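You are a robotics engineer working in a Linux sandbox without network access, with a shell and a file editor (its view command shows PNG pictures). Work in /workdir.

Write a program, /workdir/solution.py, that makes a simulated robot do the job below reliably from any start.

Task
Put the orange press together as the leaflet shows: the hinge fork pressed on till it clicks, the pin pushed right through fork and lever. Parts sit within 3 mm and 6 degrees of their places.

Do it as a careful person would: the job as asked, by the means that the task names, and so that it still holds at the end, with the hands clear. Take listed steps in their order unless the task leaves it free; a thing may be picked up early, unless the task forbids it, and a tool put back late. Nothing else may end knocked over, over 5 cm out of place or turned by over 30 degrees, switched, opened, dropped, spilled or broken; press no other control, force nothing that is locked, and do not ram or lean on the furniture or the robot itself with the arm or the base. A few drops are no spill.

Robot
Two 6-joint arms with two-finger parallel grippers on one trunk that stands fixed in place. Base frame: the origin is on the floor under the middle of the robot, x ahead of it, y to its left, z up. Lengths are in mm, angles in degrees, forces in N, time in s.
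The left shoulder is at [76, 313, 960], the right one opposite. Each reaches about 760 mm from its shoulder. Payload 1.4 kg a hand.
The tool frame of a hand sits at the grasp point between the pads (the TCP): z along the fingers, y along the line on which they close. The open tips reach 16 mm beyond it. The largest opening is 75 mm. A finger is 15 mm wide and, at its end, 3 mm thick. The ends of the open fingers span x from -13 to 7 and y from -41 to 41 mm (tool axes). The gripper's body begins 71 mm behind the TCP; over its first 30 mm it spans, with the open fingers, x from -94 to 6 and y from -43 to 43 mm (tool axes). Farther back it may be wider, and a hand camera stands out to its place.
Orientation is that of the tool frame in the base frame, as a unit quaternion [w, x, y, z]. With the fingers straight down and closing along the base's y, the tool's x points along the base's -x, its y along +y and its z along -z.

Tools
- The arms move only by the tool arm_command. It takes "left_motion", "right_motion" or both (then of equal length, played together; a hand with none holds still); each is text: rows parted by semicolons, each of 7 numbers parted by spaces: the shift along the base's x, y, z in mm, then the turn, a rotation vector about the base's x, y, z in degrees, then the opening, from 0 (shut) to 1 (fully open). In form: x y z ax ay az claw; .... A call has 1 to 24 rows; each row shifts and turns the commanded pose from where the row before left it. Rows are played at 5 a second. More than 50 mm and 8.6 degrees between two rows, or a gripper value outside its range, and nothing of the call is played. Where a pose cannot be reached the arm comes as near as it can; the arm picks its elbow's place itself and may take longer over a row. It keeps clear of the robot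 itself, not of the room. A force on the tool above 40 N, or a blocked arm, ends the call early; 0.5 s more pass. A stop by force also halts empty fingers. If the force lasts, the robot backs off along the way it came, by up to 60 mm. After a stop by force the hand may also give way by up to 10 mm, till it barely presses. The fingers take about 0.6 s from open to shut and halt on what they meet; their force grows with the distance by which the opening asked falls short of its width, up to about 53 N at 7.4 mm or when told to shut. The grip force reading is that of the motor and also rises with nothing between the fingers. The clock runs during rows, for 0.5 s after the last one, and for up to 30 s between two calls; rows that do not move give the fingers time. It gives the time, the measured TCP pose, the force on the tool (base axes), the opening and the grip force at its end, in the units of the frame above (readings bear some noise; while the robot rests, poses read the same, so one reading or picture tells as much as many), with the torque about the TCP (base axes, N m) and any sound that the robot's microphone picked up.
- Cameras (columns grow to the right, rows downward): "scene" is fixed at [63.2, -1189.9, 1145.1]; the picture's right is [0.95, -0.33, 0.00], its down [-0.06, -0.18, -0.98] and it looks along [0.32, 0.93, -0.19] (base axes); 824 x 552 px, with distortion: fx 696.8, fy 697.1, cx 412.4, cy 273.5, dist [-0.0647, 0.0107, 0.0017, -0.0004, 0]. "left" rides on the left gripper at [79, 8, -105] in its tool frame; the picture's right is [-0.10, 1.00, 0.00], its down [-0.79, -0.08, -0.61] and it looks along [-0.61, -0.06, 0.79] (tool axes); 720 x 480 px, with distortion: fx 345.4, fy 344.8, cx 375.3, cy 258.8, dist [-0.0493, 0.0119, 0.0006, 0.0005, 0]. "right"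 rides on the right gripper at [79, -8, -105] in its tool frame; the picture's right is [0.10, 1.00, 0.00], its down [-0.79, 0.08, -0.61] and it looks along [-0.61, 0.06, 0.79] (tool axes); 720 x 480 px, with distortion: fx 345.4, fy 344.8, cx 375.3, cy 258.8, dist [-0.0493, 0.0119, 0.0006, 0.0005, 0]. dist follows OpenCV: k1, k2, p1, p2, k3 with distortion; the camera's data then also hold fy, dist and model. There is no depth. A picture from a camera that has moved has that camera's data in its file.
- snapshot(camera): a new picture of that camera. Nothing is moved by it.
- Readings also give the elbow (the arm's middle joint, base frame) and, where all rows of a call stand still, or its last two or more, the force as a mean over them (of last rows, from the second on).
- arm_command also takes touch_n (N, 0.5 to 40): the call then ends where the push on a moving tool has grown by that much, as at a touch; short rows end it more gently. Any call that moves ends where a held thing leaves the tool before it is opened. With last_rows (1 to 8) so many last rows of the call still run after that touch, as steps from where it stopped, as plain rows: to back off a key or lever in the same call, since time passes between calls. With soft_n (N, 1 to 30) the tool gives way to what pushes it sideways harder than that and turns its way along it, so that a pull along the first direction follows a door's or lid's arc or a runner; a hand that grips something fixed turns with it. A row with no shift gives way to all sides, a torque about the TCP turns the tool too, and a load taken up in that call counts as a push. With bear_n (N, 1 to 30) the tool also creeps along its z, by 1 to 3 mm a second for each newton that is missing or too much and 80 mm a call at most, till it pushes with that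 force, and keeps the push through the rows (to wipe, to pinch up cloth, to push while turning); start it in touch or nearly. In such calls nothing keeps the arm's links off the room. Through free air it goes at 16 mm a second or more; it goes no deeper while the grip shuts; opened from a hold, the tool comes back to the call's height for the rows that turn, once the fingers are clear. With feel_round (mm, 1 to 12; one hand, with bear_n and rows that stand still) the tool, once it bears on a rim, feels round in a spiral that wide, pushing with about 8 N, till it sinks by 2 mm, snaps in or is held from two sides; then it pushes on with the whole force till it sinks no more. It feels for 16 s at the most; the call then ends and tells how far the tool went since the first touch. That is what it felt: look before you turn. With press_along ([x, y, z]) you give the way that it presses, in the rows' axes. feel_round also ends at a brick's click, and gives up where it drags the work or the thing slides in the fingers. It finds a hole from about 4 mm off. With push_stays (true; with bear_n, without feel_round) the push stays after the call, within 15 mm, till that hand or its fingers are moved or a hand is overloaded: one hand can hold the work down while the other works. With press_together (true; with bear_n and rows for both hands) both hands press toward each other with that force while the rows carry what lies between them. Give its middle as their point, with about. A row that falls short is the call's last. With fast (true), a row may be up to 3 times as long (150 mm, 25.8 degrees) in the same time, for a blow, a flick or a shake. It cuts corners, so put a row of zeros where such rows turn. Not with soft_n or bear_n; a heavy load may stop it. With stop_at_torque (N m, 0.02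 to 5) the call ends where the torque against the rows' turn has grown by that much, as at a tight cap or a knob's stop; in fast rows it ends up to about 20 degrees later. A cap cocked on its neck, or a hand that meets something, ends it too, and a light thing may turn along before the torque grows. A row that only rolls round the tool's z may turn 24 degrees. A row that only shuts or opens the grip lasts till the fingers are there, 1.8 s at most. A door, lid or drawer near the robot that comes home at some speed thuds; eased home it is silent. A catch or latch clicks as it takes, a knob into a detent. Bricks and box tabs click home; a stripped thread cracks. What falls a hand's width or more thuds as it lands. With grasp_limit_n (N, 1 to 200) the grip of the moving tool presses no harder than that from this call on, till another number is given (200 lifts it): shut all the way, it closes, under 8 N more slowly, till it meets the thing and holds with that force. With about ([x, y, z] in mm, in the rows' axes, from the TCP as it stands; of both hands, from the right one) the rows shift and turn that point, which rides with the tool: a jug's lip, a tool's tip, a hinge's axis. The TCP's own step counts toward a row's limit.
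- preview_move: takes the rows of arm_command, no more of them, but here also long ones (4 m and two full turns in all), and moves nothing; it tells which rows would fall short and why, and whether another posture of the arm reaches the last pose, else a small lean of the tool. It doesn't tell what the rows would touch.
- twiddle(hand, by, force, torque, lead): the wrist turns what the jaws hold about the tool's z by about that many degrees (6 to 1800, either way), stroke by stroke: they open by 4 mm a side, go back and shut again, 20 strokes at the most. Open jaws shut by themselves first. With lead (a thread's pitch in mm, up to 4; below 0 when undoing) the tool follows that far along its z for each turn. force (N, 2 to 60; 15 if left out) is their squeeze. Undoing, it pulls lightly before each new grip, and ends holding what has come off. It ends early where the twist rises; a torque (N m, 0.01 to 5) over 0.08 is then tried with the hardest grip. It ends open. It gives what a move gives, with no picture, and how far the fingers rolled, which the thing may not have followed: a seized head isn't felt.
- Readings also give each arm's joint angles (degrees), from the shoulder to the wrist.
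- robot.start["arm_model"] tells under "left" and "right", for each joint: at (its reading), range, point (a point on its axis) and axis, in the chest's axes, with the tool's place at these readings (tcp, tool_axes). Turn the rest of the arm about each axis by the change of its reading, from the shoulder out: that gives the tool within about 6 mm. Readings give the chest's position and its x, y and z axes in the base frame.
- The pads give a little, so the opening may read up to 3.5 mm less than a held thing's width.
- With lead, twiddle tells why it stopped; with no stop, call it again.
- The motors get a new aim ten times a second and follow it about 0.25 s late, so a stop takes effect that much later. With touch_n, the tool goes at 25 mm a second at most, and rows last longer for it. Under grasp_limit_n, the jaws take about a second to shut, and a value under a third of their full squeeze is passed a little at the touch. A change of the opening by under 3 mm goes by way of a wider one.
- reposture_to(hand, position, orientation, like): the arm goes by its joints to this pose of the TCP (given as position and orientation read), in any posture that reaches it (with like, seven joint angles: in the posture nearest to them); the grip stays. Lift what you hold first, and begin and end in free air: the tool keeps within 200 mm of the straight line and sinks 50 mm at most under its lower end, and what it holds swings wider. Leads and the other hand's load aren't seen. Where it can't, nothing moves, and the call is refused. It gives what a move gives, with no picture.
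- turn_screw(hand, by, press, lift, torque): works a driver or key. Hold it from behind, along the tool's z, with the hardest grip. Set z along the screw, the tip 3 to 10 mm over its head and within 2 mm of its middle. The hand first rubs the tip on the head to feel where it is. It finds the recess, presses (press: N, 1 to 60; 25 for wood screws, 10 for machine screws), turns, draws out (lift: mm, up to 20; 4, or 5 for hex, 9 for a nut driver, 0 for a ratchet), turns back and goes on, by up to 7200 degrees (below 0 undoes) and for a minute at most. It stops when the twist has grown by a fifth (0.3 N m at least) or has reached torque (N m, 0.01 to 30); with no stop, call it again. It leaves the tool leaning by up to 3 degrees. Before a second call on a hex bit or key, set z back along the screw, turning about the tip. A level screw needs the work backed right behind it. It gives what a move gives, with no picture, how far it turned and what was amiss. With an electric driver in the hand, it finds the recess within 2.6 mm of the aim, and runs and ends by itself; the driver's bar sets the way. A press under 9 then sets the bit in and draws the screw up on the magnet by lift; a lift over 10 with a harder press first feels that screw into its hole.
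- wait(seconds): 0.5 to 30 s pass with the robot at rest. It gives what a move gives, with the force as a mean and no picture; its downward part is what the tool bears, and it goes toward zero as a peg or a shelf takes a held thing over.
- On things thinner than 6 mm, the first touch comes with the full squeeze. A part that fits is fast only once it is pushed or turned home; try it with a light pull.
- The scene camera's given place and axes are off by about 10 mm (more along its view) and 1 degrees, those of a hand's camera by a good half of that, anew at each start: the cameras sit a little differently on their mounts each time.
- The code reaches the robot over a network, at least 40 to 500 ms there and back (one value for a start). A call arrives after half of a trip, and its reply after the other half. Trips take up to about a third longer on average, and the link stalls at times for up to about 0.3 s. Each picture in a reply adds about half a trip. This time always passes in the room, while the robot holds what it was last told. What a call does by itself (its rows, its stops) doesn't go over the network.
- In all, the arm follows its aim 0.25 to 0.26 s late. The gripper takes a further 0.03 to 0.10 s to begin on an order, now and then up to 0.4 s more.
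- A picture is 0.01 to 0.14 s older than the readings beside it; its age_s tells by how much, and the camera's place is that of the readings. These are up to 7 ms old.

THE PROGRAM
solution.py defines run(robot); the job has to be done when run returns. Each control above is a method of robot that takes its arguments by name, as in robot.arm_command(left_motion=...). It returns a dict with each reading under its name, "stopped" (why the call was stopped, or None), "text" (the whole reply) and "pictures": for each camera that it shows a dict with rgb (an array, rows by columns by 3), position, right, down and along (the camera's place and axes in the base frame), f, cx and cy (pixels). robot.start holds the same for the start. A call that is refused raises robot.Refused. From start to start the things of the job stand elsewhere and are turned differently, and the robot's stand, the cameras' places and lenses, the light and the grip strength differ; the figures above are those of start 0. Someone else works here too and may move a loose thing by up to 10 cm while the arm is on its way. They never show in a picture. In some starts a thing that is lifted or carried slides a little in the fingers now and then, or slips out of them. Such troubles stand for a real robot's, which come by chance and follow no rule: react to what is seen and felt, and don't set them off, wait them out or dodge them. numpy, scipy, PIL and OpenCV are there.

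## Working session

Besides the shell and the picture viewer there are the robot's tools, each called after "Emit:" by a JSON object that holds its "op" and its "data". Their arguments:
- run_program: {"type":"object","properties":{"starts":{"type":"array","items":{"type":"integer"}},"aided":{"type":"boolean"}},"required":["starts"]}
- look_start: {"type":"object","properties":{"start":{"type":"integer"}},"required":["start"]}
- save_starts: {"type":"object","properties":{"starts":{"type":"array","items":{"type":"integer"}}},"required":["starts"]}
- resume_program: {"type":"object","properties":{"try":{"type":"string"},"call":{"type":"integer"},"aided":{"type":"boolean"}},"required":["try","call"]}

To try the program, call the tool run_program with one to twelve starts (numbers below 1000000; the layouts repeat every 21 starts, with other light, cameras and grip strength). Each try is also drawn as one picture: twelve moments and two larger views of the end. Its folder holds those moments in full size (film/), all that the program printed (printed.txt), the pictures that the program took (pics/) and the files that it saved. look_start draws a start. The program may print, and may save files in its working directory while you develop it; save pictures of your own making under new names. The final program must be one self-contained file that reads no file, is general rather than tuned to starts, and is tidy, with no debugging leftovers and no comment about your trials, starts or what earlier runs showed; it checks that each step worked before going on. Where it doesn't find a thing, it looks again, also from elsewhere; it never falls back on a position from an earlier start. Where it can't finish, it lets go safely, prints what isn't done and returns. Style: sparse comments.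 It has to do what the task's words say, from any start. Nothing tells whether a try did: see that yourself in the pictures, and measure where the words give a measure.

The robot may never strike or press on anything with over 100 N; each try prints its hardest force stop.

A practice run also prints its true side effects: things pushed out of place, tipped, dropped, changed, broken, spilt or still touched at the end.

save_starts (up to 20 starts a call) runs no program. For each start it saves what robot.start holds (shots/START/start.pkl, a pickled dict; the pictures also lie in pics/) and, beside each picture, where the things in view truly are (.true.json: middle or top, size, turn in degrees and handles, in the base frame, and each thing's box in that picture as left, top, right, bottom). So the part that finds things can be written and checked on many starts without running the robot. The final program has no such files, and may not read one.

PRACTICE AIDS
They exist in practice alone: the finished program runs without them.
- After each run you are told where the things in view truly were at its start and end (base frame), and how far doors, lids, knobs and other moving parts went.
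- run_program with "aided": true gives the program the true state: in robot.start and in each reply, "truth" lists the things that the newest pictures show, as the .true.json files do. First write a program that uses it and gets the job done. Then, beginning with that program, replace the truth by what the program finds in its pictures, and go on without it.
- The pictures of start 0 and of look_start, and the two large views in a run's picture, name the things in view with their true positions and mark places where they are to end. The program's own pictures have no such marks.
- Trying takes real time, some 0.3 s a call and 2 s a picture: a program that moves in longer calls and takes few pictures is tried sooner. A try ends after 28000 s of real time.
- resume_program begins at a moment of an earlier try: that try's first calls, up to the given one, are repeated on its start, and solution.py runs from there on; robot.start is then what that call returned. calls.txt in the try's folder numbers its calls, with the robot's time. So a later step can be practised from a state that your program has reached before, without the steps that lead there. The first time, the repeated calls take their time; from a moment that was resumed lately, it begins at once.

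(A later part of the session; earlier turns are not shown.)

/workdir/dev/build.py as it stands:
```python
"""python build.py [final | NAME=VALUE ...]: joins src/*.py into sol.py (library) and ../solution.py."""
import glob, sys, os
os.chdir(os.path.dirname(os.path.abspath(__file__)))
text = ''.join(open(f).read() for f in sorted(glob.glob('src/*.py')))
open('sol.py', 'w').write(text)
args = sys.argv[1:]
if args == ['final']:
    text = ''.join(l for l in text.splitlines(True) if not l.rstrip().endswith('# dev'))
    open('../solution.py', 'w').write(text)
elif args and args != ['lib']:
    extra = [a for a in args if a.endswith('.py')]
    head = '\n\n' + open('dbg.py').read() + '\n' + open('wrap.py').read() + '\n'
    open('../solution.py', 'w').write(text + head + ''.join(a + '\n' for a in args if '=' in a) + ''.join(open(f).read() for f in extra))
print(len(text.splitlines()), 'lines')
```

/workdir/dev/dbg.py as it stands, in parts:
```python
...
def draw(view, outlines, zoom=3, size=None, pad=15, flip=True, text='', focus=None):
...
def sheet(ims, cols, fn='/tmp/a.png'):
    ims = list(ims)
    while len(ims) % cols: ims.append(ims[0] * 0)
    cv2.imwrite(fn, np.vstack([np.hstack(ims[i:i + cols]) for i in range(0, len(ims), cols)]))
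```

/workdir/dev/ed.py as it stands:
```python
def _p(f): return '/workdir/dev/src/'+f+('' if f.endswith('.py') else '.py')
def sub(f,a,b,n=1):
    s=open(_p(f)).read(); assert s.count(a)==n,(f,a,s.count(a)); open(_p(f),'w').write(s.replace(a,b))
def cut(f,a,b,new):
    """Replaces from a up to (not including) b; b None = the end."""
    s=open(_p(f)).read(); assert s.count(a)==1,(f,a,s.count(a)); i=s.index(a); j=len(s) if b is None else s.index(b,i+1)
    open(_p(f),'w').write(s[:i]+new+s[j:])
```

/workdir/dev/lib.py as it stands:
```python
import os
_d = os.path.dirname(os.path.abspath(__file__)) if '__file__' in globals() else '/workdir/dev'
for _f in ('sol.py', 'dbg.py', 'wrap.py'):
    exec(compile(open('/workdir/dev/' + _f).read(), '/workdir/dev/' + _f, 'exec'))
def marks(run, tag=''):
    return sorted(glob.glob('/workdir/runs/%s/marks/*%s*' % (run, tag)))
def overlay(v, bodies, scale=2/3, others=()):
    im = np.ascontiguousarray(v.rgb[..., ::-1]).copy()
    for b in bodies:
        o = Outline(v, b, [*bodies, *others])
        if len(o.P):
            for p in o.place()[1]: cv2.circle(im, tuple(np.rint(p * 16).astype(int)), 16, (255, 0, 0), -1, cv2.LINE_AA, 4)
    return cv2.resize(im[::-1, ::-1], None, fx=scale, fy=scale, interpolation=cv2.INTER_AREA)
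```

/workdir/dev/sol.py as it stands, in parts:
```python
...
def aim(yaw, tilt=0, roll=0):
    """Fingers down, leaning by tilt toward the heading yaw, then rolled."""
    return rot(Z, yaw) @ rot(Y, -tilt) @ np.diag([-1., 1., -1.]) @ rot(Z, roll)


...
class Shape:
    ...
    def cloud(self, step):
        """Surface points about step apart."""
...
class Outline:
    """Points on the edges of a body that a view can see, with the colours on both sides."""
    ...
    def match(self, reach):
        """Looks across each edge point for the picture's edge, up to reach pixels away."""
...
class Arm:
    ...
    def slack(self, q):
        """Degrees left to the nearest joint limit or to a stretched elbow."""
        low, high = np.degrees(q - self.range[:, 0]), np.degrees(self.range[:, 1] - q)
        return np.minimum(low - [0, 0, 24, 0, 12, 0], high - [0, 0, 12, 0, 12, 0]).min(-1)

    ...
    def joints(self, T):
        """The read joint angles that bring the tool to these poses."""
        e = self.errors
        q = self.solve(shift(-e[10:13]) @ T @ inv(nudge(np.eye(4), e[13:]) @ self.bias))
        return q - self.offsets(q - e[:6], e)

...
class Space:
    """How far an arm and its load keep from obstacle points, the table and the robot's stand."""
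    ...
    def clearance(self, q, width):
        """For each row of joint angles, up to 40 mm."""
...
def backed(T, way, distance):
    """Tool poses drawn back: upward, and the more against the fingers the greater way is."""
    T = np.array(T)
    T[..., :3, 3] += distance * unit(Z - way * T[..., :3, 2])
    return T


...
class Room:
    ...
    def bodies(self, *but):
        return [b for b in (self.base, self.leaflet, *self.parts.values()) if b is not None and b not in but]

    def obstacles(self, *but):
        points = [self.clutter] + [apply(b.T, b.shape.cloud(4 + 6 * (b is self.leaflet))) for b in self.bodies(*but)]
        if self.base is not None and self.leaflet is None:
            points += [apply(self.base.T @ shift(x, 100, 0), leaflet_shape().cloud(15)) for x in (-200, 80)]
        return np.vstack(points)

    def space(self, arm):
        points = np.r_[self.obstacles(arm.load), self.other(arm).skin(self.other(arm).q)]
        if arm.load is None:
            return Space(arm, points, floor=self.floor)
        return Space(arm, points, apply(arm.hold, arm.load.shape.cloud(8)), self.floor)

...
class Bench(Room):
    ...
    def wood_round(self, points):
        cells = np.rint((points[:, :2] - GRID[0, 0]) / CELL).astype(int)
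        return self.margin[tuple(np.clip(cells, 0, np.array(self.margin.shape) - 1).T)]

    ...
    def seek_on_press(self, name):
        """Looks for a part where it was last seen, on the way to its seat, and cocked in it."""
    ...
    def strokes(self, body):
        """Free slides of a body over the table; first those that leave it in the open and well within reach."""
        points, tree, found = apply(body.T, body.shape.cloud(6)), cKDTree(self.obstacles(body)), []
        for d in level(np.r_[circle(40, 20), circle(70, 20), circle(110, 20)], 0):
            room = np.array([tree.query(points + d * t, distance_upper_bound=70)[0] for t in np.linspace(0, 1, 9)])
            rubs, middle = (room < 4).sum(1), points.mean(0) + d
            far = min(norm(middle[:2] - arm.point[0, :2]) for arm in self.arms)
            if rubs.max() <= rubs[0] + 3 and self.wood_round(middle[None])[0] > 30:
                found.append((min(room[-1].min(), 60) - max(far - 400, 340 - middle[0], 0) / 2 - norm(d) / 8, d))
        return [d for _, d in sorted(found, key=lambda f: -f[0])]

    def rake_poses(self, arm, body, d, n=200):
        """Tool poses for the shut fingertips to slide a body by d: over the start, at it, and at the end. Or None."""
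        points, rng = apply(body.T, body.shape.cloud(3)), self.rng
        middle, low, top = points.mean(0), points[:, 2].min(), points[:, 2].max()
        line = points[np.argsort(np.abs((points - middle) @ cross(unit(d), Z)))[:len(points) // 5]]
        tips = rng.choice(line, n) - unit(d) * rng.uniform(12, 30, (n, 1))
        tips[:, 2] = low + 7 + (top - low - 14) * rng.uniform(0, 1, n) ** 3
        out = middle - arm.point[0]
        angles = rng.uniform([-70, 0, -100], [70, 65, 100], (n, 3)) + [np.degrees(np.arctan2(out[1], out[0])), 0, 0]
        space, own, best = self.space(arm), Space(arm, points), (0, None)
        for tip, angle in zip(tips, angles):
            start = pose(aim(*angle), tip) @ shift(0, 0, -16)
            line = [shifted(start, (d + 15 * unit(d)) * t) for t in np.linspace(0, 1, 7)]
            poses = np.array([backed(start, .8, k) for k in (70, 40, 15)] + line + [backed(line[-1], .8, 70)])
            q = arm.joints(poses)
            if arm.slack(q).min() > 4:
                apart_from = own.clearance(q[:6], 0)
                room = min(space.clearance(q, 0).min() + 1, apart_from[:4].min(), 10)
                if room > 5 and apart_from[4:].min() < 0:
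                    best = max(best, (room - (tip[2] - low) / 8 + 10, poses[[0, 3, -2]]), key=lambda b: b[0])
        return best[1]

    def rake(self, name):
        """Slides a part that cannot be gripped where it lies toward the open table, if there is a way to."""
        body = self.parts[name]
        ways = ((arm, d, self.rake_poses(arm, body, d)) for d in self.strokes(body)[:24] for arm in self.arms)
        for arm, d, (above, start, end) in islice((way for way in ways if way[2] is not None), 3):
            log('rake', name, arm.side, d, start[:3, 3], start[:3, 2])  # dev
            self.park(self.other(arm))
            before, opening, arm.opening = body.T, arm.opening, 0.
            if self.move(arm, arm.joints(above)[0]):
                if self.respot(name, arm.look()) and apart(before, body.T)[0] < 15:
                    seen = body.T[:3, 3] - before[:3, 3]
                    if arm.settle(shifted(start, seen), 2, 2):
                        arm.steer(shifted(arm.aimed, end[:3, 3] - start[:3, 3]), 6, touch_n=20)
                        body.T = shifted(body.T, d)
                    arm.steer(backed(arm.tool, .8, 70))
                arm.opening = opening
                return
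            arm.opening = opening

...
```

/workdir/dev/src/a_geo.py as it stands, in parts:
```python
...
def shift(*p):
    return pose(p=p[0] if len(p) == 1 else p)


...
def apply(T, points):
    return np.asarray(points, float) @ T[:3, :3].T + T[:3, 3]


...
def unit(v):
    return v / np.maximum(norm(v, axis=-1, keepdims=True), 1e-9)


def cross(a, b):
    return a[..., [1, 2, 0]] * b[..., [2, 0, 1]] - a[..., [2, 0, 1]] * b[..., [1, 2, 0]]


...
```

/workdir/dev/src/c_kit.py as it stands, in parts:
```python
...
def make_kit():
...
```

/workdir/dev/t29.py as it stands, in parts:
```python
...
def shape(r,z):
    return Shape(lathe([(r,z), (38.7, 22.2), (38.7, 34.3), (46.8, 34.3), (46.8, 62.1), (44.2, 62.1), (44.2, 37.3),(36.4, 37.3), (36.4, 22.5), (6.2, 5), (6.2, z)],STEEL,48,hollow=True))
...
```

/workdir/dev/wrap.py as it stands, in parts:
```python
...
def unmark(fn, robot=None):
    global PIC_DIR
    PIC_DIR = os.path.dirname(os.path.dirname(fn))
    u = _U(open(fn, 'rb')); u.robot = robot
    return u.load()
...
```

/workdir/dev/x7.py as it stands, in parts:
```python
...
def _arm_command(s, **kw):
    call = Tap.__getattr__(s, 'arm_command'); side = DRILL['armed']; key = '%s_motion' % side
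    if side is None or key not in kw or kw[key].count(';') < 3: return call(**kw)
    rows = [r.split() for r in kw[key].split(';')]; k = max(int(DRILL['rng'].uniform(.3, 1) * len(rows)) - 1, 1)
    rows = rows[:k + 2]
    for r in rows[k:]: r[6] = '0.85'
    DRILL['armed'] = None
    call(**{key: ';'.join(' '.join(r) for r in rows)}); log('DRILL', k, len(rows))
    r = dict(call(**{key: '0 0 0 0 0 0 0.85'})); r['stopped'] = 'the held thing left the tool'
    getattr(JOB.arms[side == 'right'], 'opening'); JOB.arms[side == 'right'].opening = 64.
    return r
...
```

View /tmp/a.png

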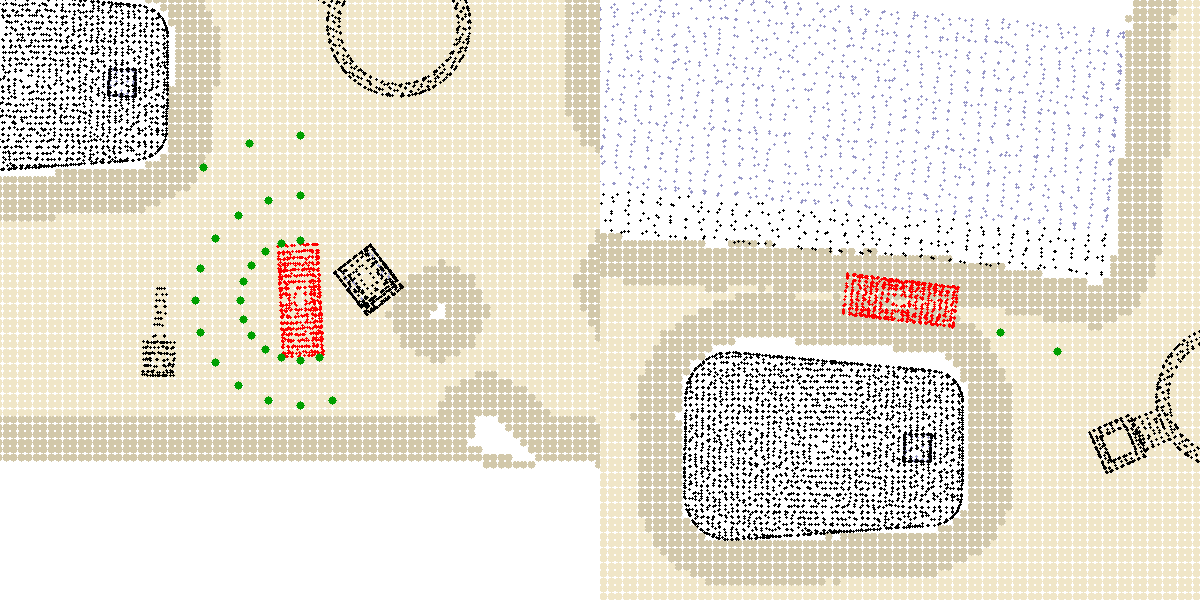

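```bash
cd /workdir/dev; cat > p13.py <<'E'
from ed import *
sub('i_parts', "space, own, best = self.space(arm), Space(arm, points), (0, None)", "space, own, best = Space(arm, self.obstacles(body)), Space(arm, points), (0, None)")
sub('i_parts', "if rubs.max() <= rubs[0] + 3 and self.wood_round(middle[None])[0] > 30:", "here, there = self.wood_round(np.array([middle - d, middle]))\n            if rubs.max() <= rubs[0] + 3 and there > min(here - 6, 30):")
E
python p13.py && python build.py lib; python t30.py 026_start3 026_start5
```

```text
2234 lines
026_start3 sleeve [ 324.4 -231.3  753.5] plan None 2s
  strokes 27 (0, 'right', array([23.5, 32.4,  0. ]), array([ 291.3, -270.7,  762.1]), array([ 0.2,  0.3, -0.9])) 2s
026_start3 sleeve [ 347.9 -198.9  753.5] plan (1, 4.06638, False) 1s
026_start5 sleeve [ 662.2 -102.7  753.4] plan None 0s
  strokes 5 (3, 'left', array([ -0., -40.,   0.]), array([648.8, -36.3, 764.8]), array([ 0.6, -0.6, -0.5])) 4s
026_start5 sleeve [ 662.2 -142.7  753.4] plan None 0s
  strokes 10 None 12s
```

```bash
cd /workdir/dev; cat > p14.py <<'E'
from ed import *
cut('i_parts', "    def rake_poses(self", "    def rake(self", '''    def rake_poses(self, arm, body, d, n=1500):
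        """Tool poses for the shut fingertips to slide a body by d: over the start, at it, and at the end. Or None."""
        points, rng = apply(body.T, body.shape.cloud(3)), self.rng
        middle, low, top = points.mean(0), points[:, 2].min(), points[:, 2].max()
        central = points[np.argsort(np.abs((points - middle) @ cross(unit(d), Z)))[:len(points) // 3]]
        tips = rng.choice(central, n) - unit(d) * rng.uniform(10, 30, (n, 1))
        tips[:, 2] = low + 7 + (top - low - 13) * rng.uniform(0, 1, n) ** 2
        outward = np.degrees(np.arctan2(*(middle - arm.point[0])[1::-1]))
        angles = rng.uniform([outward - 70, -72, -180], [outward + 70, 0, 180], (n, 3))
        starts = np.tile(np.eye(4), (n, 1, 1))
        starts[:, :3, :3] = Rotation.from_euler('ZYZ', angles, degrees=True).as_matrix() @ aim(0)
        starts[:, :3, 3] = tips - 16 * starts[:, :3, 2]
        slide = [shift((d + 15 * unit(d)) * t) @ starts for t in np.linspace(0, 1, 7)]
        poses = np.stack([backed(starts, .8, k) for k in (70, 40, 15)] + slide + [backed(slide[-1], .8, 70)], 1)
        Q = arm.joints(poses.reshape(-1, 4, 4)).reshape(n, -1, 6)
        space, own, best = Space(arm, self.obstacles(body)), Space(arm, points), (0, None)
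        for k in np.flatnonzero(arm.slack(Q).min(1) > 4)[:150]:
            room = min(own.clearance(Q[k, :4], 0).min(), 10)
            if room > 4 and own.clearance(Q[k, 4:7], 0).min() < 0:
                room = min(room, space.clearance(Q[k], 0).min() + 1)
                best = max(best, ((room > 4) * (room + 10 - (tips[k, 2] - low) / 8), poses[k, [0, 3, -2]]), key=lambda b: b[0])
        return best[1]

''')
E
python p14.py && python build.py lib; python t30.py 026_start3 026_start5
```

```text
2235 lines
026_start3 sleeve [ 324.4 -231.3  753.5] plan None 2s
  strokes 27 (0, 'right', array([23.5, 32.4,  0. ]), array([ 305.2, -258.7,  775.7]), array([ 0.3, -0. , -1. ])) 1s
026_start3 sleeve [ 347.9 -198.9  753.5] plan (1, 4.06638, False) 1s
026_start5 sleeve [ 662.2 -102.7  753.4] plan None 0s
  strokes 5 None 3s
```

```bash
cd /workdir/dev; cat > t32.py <<'E'
exec(open('/workdir/dev/lib.py').read())
job,views,place=unmark(marks('026_start0','seek_strainer_c270')[0]); job.kit=make_kit()
for n,b in job.parts.items(): b.shape=job.kit[n].shape
it=iter(views[:2]); job.look_at=lambda *a,**k: next(it); job.align=lambda v: None
t=time.time(); b,vs=job.seek_on_press('strainer'); print(time.time()-t)
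ims=[]
for v in vs:
    o=Outline(v,b,job.bodies()); o.match(2); ims.append(draw(v,[o],size=400,pad=25))
sheet(ims,2)
E
python t32.py
```

```text
on press strainer 0.43 [-1.2  0.9  0.9 -0.2  0.2 -0. ]
on press strainer 0.39 [ 0.2  0.9 11.9  0.2 -1.3  0.2]
on press strainer 0.52 [-0.1 -1.   6.9 -1.2 -1.7  0.7]
on press strainer 0.55 [-0.6 -1.1  6.8 -1.3 -1.4  0.4]
on press strainer 0.17 [  74.    36.5  -74.2  -73.5 -130.1   21. ]
on press strainer 0.49 [-0.4 -1.4 10.7 12.5 -0.1 -3.2]
on press strainer 0.31 [  99.2   37.3  -70.2  -66.9 -115.3   31.6]
on press strainer 0.83 [ 0.7  5.7 13.  24.4 -3.7  0.1]
1.9345459938049316
```

View /tmp/a.png

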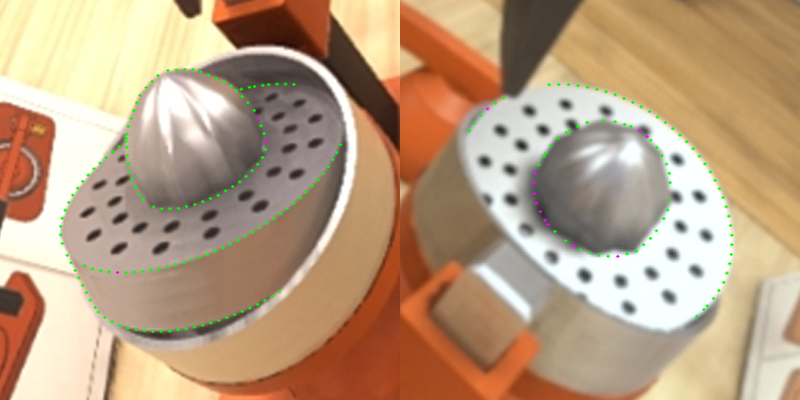

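```bash
cd /workdir/dev; sed -i "s/uniform(.3, 1)/uniform(.1, .7)/; s/^DRILL_P = .*/DRILL_P = dict(sleeve=.6, ring=.6, funnel=.6, strainer=.6, fork=.7, lever=.8, pin=.8)/" x7.py; python build.py x7.py
```

```text
2235 lines
```

Emit:
{"op": "run_program", "data": {"starts": [6,9,10,11,38,39,41,58]}}

```text
start 6: the program ran to its end; ended at 1245 s after 570 calls; force stops 0; side effects: none; picture: runs/027_start6/film.png
truly, at the start (base frame, mm): column sleeve middle [488.0, -87.0, 777.0], turned -110.0 degrees; ring bracket middle [591.0, -251.0, 757.0], turned -76.0 degrees; juice funnel middle [645.0, 308.0, 771.0], turned 102.0 degrees; cone strainer middle [465.0, 308.0, 765.0], turned -115.0 degrees; press lever middle [511.0, 174.0, 774.0], turned -166.0 degrees; hinge pin middle [458.0, 39.0, 749.0], turned 109.0 degrees; hinge fork middle [405.0, -201.0, 768.0], turned -81.0 degrees; clay griddle middle [490.0, -480.0, 755.0], turned -70.0 degrees; banana leaf tamale middle [290.0, 766.0, 760.0], turned 2.0 degrees; corn husk tamale middle [360.0, 766.0, 760.0], turned 1.0 degrees; banana leaf tamale middle [428.0, 766.0, 760.0], turned 2.0 degrees; brazier base middle [541.0, -685.0, 799.0], turned -90.0 degrees
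truly, at the end (base frame, mm): column sleeve middle [615.0, -60.0, 793.0], turned -90.0 degrees; ring bracket middle [615.0, -4.0, 846.0], turned -90.0 degrees; juice funnel middle [614.0, 20.0, 835.0], turned -145.0 degrees; cone strainer middle [615.0, 20.0, 866.0], turned -87.0 degrees; press lever middle [615.0, 31.0, 895.0], turned -90.0 degrees; hinge pin middle [607.0, -61.0, 907.0], turned 93.0 degrees; hinge fork middle [615.0, -63.0, 894.0], turned -90.0 degrees; clay griddle middle [490.0, -480.0, 755.0], turned -70.0 degrees; brazier base middle [541.0, -685.0, 799.0], turned -90.0 degrees; pot frame middle [675.0, -460.0, 750.0], turned -90.0 degrees
done
cpu 225 missing []

start 9: the program ran to its end; ended at 1175 s after 630 calls; force stops 0; side effects: none; picture: runs/027_start9/film.png
truly, at the start (base frame, mm): column sleeve middle [505.0, 84.0, 777.0], turned -102.0 degrees; ring bracket middle [589.0, -276.0, 757.0], turned 5.0 degrees; juice funnel middle [696.0, 291.0, 771.0], turned -166.0 degrees; cone strainer middle [478.0, 328.0, 765.0], turned -73.0 degrees; press lever middle [498.0, 198.0, 774.0], turned 171.0 degrees; hinge pin middle [491.0, -84.0, 749.0], turned 169.0 degrees; hinge fork middle [454.0, -233.0, 768.0], turned 94.0 degrees; clay griddle middle [490.0, -480.0, 755.0], turned -70.0 degrees; banana leaf tamale middle [290.0, 766.0, 760.0], turned 2.0 degrees; corn husk tamale middle [360.0, 766.0, 760.0], turned 1.0 degrees; brazier base middle [541.0, -685.0, 799.0], turned -90.0 degrees; banana leaf tamale middle [428.0, 766.0, 760.0], turned 2.0 degrees
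truly, at the end (base frame, mm): column sleeve middle [616.0, -60.0, 793.0], turned -180.0 degrees; ring bracket middle [615.0, -4.0, 846.0], turned -90.0 degrees; juice funnel middle [615.0, 20.0, 835.0], turned 164.0 degrees; cone strainer middle [617.0, 21.0, 866.0], turned -146.0 degrees; press lever middle [619.0, 32.0, 895.0], turned -92.0 degrees; hinge pin middle [606.0, -60.0, 907.0], turned 90.0 degrees; hinge fork middle [615.0, -63.0, 894.0], turned -90.0 degrees; clay griddle middle [490.0, -480.0, 755.0], turned -70.0 degrees; brazier base middle [541.0, -685.0, 799.0], turned -90.0 degrees; pot frame middle [675.0, -460.0, 750.0], turned -90.0 degrees
done
cpu 253 missing []

start 10: the program ran to its end; ended at 966 s after 505 calls; force stops 0; side effects: none; picture: runs/027_start10/film.png
truly, at the start (base frame, mm): column sleeve middle [326.0, -303.0, 777.0], turned 94.0 degrees; ring bracket middle [473.0, -195.0, 757.0], turned 106.0 degrees; juice funnel middle [546.0, 271.0, 771.0], turned -6.0 degrees; cone strainer middle [355.0, 359.0, 765.0], turned -18.0 degrees; press lever middle [468.0, 160.0, 774.0], turned -177.0 degrees; hinge pin middle [335.0, -11.0, 749.0], turned -16.0 degrees; hinge fork middle [319.0, -205.0, 768.0], turned 37.0 degrees; orange press base middle [515.0, 2.0, 812.0], turned -90.0 degrees; corn husk tamale middle [260.0, 766.0, 760.0], turned 1.0 degrees; banana leaf tamale middle [328.0, 766.0, 760.0], turned 2.0 degrees; banana leaf tamale middle [190.0, 766.0, 760.0], turned 2.0 degrees; corn husk tamale middle [400.0, 766.0, 760.0], turned -1.0 degrees; clay griddle middle [390.0, -480.0, 755.0], turned -70.0 degrees
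truly, at the end (base frame, mm): column sleeve middle [515.0, -60.0, 793.0], turned -180.0 degrees; ring bracket middle [515.0, -4.0, 846.0], turned -90.0 degrees; juice funnel middle [515.0, 21.0, 835.0], turned -38.0 degrees; cone strainer middle [515.0, 21.0, 866.0], turned -109.0 degrees; press lever middle [516.0, 32.0, 895.0], turned -90.0 degrees; hinge pin middle [507.0, -60.0, 907.0], turned -90.0 degrees; hinge fork middle [515.0, -63.0, 894.0], turned -90.0 degrees; clay griddle middle [390.0, -480.0, 755.0], turned -70.0 degrees; brazier base middle [441.0, -685.0, 799.0], turned -90.0 degrees; pot frame middle [575.0, -460.0, 750.0], turned -90.0 degrees; corn husk tamale middle [400.0, 766.0, 760.0], turned -1.0 degrees; banana leaf tamale middle [190.0, 766.0, 760.0], turned 2.0 degrees
done
cpu 218 missing []

start 11: the program ran to its end; ended at 2293 s after 953 calls; force stops 0; side effects: op fork was dropped, not set down; op funnel was dropped, not set down; op strainer was dropped, not set down; op pin was dropped, not set down; picture: runs/027_start11/film.png
truly, at the start (base frame, mm): column sleeve middle [502.0, -140.0, 777.0], turned -65.0 degrees; ring bracket middle [654.0, -225.0, 757.0], turned -141.0 degrees; juice funnel middle [617.0, 313.0, 771.0], turned -93.0 degrees; cone strainer middle [472.0, -5.0, 765.0], turned 12.0 degrees; press lever middle [507.0, 187.0, 774.0], turned -166.0 degrees; hinge pin middle [433.0, -123.0, 749.0], turned -98.0 degrees; hinge fork middle [515.0, -284.0, 768.0], turned 70.0 degrees; clay griddle middle [490.0, -480.0, 755.0], turned -70.0 degrees; brazier base middle [541.0, -685.0, 799.0], turned -90.0 degrees; orange press base middle [615.0, 2.0, 812.0], turned -90.0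 degrees
truly, at the end (base frame, mm): column sleeve middle [615.0, -60.0, 793.0], turned 0.0 degrees; ring bracket middle [615.0, -4.0, 846.0], turned -90.0 degrees; juice funnel middle [614.0, 20.0, 835.0], turned 13.0 degrees; cone strainer middle [613.0, 21.0, 866.0], turned 17.0 degrees; press lever middle [615.0, 31.0, 895.0], turned -90.0 degrees; hinge pin middle [607.0, -61.0, 907.0], turned -88.0 degrees; hinge fork middle [615.0, -63.0, 894.0], turned -91.0 degrees; clay griddle middle [490.0, -480.0, 755.0], turned -70.0 degrees; brazier base middle [541.0, -685.0, 799.0], turned -90.0 degrees; pot frame middle [675.0, -460.0, 750.0], turned -90.0 degrees
done
cpu 585 missing []

start 38: the program ran to its end; ended at 1283 s after 567 calls; force stops 0; side effects: none; picture: runs/027_start38/film.png
truly, at the start (base frame, mm): column sleeve middle [308.0, 155.0, 777.0], turned 171.0 degrees; ring bracket middle [474.0, -183.0, 757.0], turned -109.0 degrees; juice funnel middle [514.0, 343.0, 771.0], turned 8.0 degrees; cone strainer middle [281.0, 349.0, 765.0], turned 107.0 degrees; press lever middle [477.0, 215.0, 774.0], turned 177.0 degrees; hinge pin middle [303.0, 18.0, 749.0], turned 24.0 degrees; hinge fork middle [323.0, -265.0, 768.0], turned 32.0 degrees; orange press base middle [465.0, 52.0, 812.0], turned -90.0 degrees
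truly, at the end (base frame, mm): column sleeve middle [465.0, -10.0, 793.0], turned -180.0 degrees; ring bracket middle [465.0, 46.0, 846.0], turned -90.0 degrees; juice funnel middle [464.0, 70.0, 835.0], turned 30.0 degrees; cone strainer middle [464.0, 70.0, 866.0], turned 97.0 degrees; press lever middle [464.0, 81.0, 895.0], turned -89.0 degrees; hinge pin middle [457.0, -10.0, 907.0], turned 89.0 degrees; hinge fork middle [465.0, -13.0, 894.0], turned -90.0 degrees; clay griddle middle [340.0, -430.0, 755.0], turned -70.0 degrees; brazier base middle [391.0, -635.0, 799.0], turned -90.0 degrees; pot frame middle [525.0, -410.0, 750.0], turned -90.0 degrees
done
cpu 319 missing []

start 39: the program ran to its end; ended at 1177 s after 544 calls; force stops 0; side effects: none; picture: runs/027_start39/film.png
truly, at the start (base frame, mm): column sleeve middle [459.0, -175.0, 777.0], turned -95.0 degrees; ring bracket middle [628.0, -349.0, 757.0], turned -170.0 degrees; juice funnel middle [643.0, 287.0, 771.0], turned 57.0 degrees; cone strainer middle [443.0, 258.0, 765.0], turned -46.0 degrees; press lever middle [469.0, 119.0, 774.0], turned 175.0 degrees; hinge pin middle [473.0, -79.0, 749.0], turned 172.0 degrees; hinge fork middle [440.0, -264.0, 768.0], turned 111.0 degrees; clay griddle middle [440.0, -530.0, 755.0], turned -70.0 degrees; banana leaf tamale middle [240.0, 716.0, 760.0], turned 2.0 degrees; corn husk tamale middle [310.0, 716.0, 760.0], turned 1.0 degrees; banana leaf tamale middle [378.0, 716.0, 760.0], turned 2.0 degrees; corn husk tamale middle [450.0, 716.0, 760.0], turned -1.0 degrees; tamale tray middle [345.0, 780.0, 746.0], turned 0.0 degrees; brazier base middle [491.0, -735.0, 799.0], turned -90.0 degrees; banana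 leaf tamale middle [313.0, 846.0, 760.0], turned -2.0 degrees
truly, at the end (base frame, mm): column sleeve middle [565.0, -111.0, 793.0], turned -90.0 degrees; ring bracket middle [565.0, -54.0, 846.0], turned -90.0 degrees; juice funnel middle [564.0, -30.0, 835.0], turned 104.0 degrees; cone strainer middle [566.0, -31.0, 866.0], turned -54.0 degrees; press lever middle [565.0, -19.0, 894.0], turned -90.0 degrees; hinge pin middle [557.0, -111.0, 907.0], turned -89.0 degrees; hinge fork middle [565.0, -113.0, 894.0], turned -90.0 degrees; clay griddle middle [440.0, -530.0, 755.0], turned -70.0 degrees; pot frame middle [625.0, -510.0, 750.0], turned -90.0 degrees; brazier base middle [491.0, -735.0, 799.0], turned -90.0 degrees
done
cpu 236 missing []

start 41: the program ran to its end; ended at 1371 s after 670 calls; force stops 0; side effects: op bracket was dropped, not set down; op lever was dropped, not set down; picture: runs/027_start41/film.png
truly, at the start (base frame, mm): column sleeve middle [512.0, -117.0, 777.0], turned 115.0 degrees; ring bracket middle [540.0, -245.0, 757.0], turned 25.0 degrees; juice funnel middle [738.0, 292.0, 771.0], turned -122.0 degrees; cone strainer middle [457.0, 373.0, 765.0], turned -141.0 degrees; press lever middle [530.0, 203.0, 774.0], turned 32.0 degrees; hinge pin middle [462.0, -7.0, 749.0], turned 116.0 degrees; hinge fork middle [412.0, -303.0, 768.0], turned -36.0 degrees; banana leaf tamale middle [290.0, 766.0, 760.0], turned 2.0 degrees; corn husk tamale middle [360.0, 766.0, 760.0], turned 1.0 degrees; orange press base middle [615.0, 2.0, 812.0], turned -90.0 degrees; banana leaf tamale middle [428.0, 766.0, 760.0], turned 2.0 degrees; corn husk tamale middle [499.0, 766.0, 760.0], turned -1.0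 degrees; tamale tray middle [395.0, 830.0, 746.0], turned 0.0 degrees
truly, at the end (base frame, mm): column sleeve middle [615.0, -60.0, 793.0], turned -90.0 degrees; ring bracket middle [615.0, -4.0, 846.0], turned -90.0 degrees; juice funnel middle [614.0, 20.0, 835.0], turned -158.0 degrees; cone strainer middle [613.0, 19.0, 866.0], turned -156.0 degrees; press lever middle [615.0, 32.0, 895.0], turned -90.0 degrees; hinge pin middle [607.0, -60.0, 907.0], turned -88.0 degrees; hinge fork middle [615.0, -63.0, 894.0], turned -90.0 degrees; clay griddle middle [490.0, -480.0, 755.0], turned -70.0 degrees; banana leaf tamale middle [290.0, 766.0, 760.0], turned 2.0 degrees; corn husk tamale middle [360.0, 766.0, 760.0], turned 1.0 degrees; brazier base middle [541.0, -685.0, 799.0], turned -90.0 degrees; banana leaf tamale middle [428.0, 766.0, 760.0], turned 2.0 degrees; pot frame middle [675.0, -460.0, 750.0], turned -90.0 degrees
done
cpu 294 missing []

start 58: the program ran to its end; ended at 1270 s after 560 calls; force stops 0; side effects: none; picture: runs/027_start58/film.png
truly, at the start (base frame, mm): column sleeve middle [367.0, -386.0, 777.0], turned -133.0 degrees; ring bracket middle [465.0, -328.0, 757.0], turned -84.0 degrees; juice funnel middle [532.0, 242.0, 771.0], turned -156.0 degrees; cone strainer middle [358.0, 255.0, 765.0], turned -107.0 degrees; press lever middle [403.0, 118.0, 774.0], turned -179.0 degrees; hinge pin middle [395.0, -85.0, 749.0], turned 47.0 degrees; hinge fork middle [359.0, -237.0, 768.0], turned 55.0 degrees; orange press base middle [515.0, -98.0, 812.0], turned -90.0 degrees; corn husk tamale middle [260.0, 666.0, 760.0], turned 1.0 degrees; banana leaf tamale middle [328.0, 666.0, 760.0],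 turned 2.0 degrees; corn husk tamale middle [400.0, 666.0, 760.0], turned -1.0 degrees; tamale tray middle [295.0, 730.0, 746.0], turned 0.0 degrees; banana leaf tamale middle [263.0, 796.0, 760.0], turned -2.0 degrees; corn husk tamale middle [331.0, 796.0, 760.0], turned -1.0 degrees; orange press leaflet middle [721.0, -60.0, 873.0], turned -94.0 degrees; clay griddle middle [390.0, -580.0, 755.0], turned -70.0 degrees
truly, at the end (base frame, mm): column sleeve middle [515.0, -160.0, 793.0], turned -91.0 degrees; ring bracket middle [515.0, -104.0, 846.0], turned -90.0 degrees; juice funnel middle [514.0, -80.0, 835.0], turned 108.0 degrees; cone strainer middle [514.0, -80.0, 866.0], turned -146.0 degrees; press lever middle [517.0, -68.0, 895.0], turned -91.0 degrees; hinge pin middle [506.0, -160.0, 907.0], turned 90.0 degrees; hinge fork middle [515.0, -163.0, 894.0], turned -90.0 degrees; clay griddle middle [390.0, -580.0, 755.0], turned -70.0 degrees; banana leaf tamale middle [328.0, 666.0, 760.0], turned 2.0 degrees; corn husk tamale middle [260.0, 666.0, 760.0], turned 1.0 degrees; corn husk tamale middle [400.0, 666.0, 760.0], turned -1.0 degrees; tamale tray middle [295.0, 730.0, 746.0], turned 0.0 degrees; pot frame middle [575.0, -560.0, 750.0], turned -90.0 degrees; corn husk tamale middle [331.0, 796.0, 760.0], turned -1.0 degrees; brazier base middle [441.0, -785.0, 799.0], turned -90.0 degrees; banana leaf tamale middle [401.0, 796.0, 760.0], turned -2.0 degrees
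done
cpu 225 missing []
```

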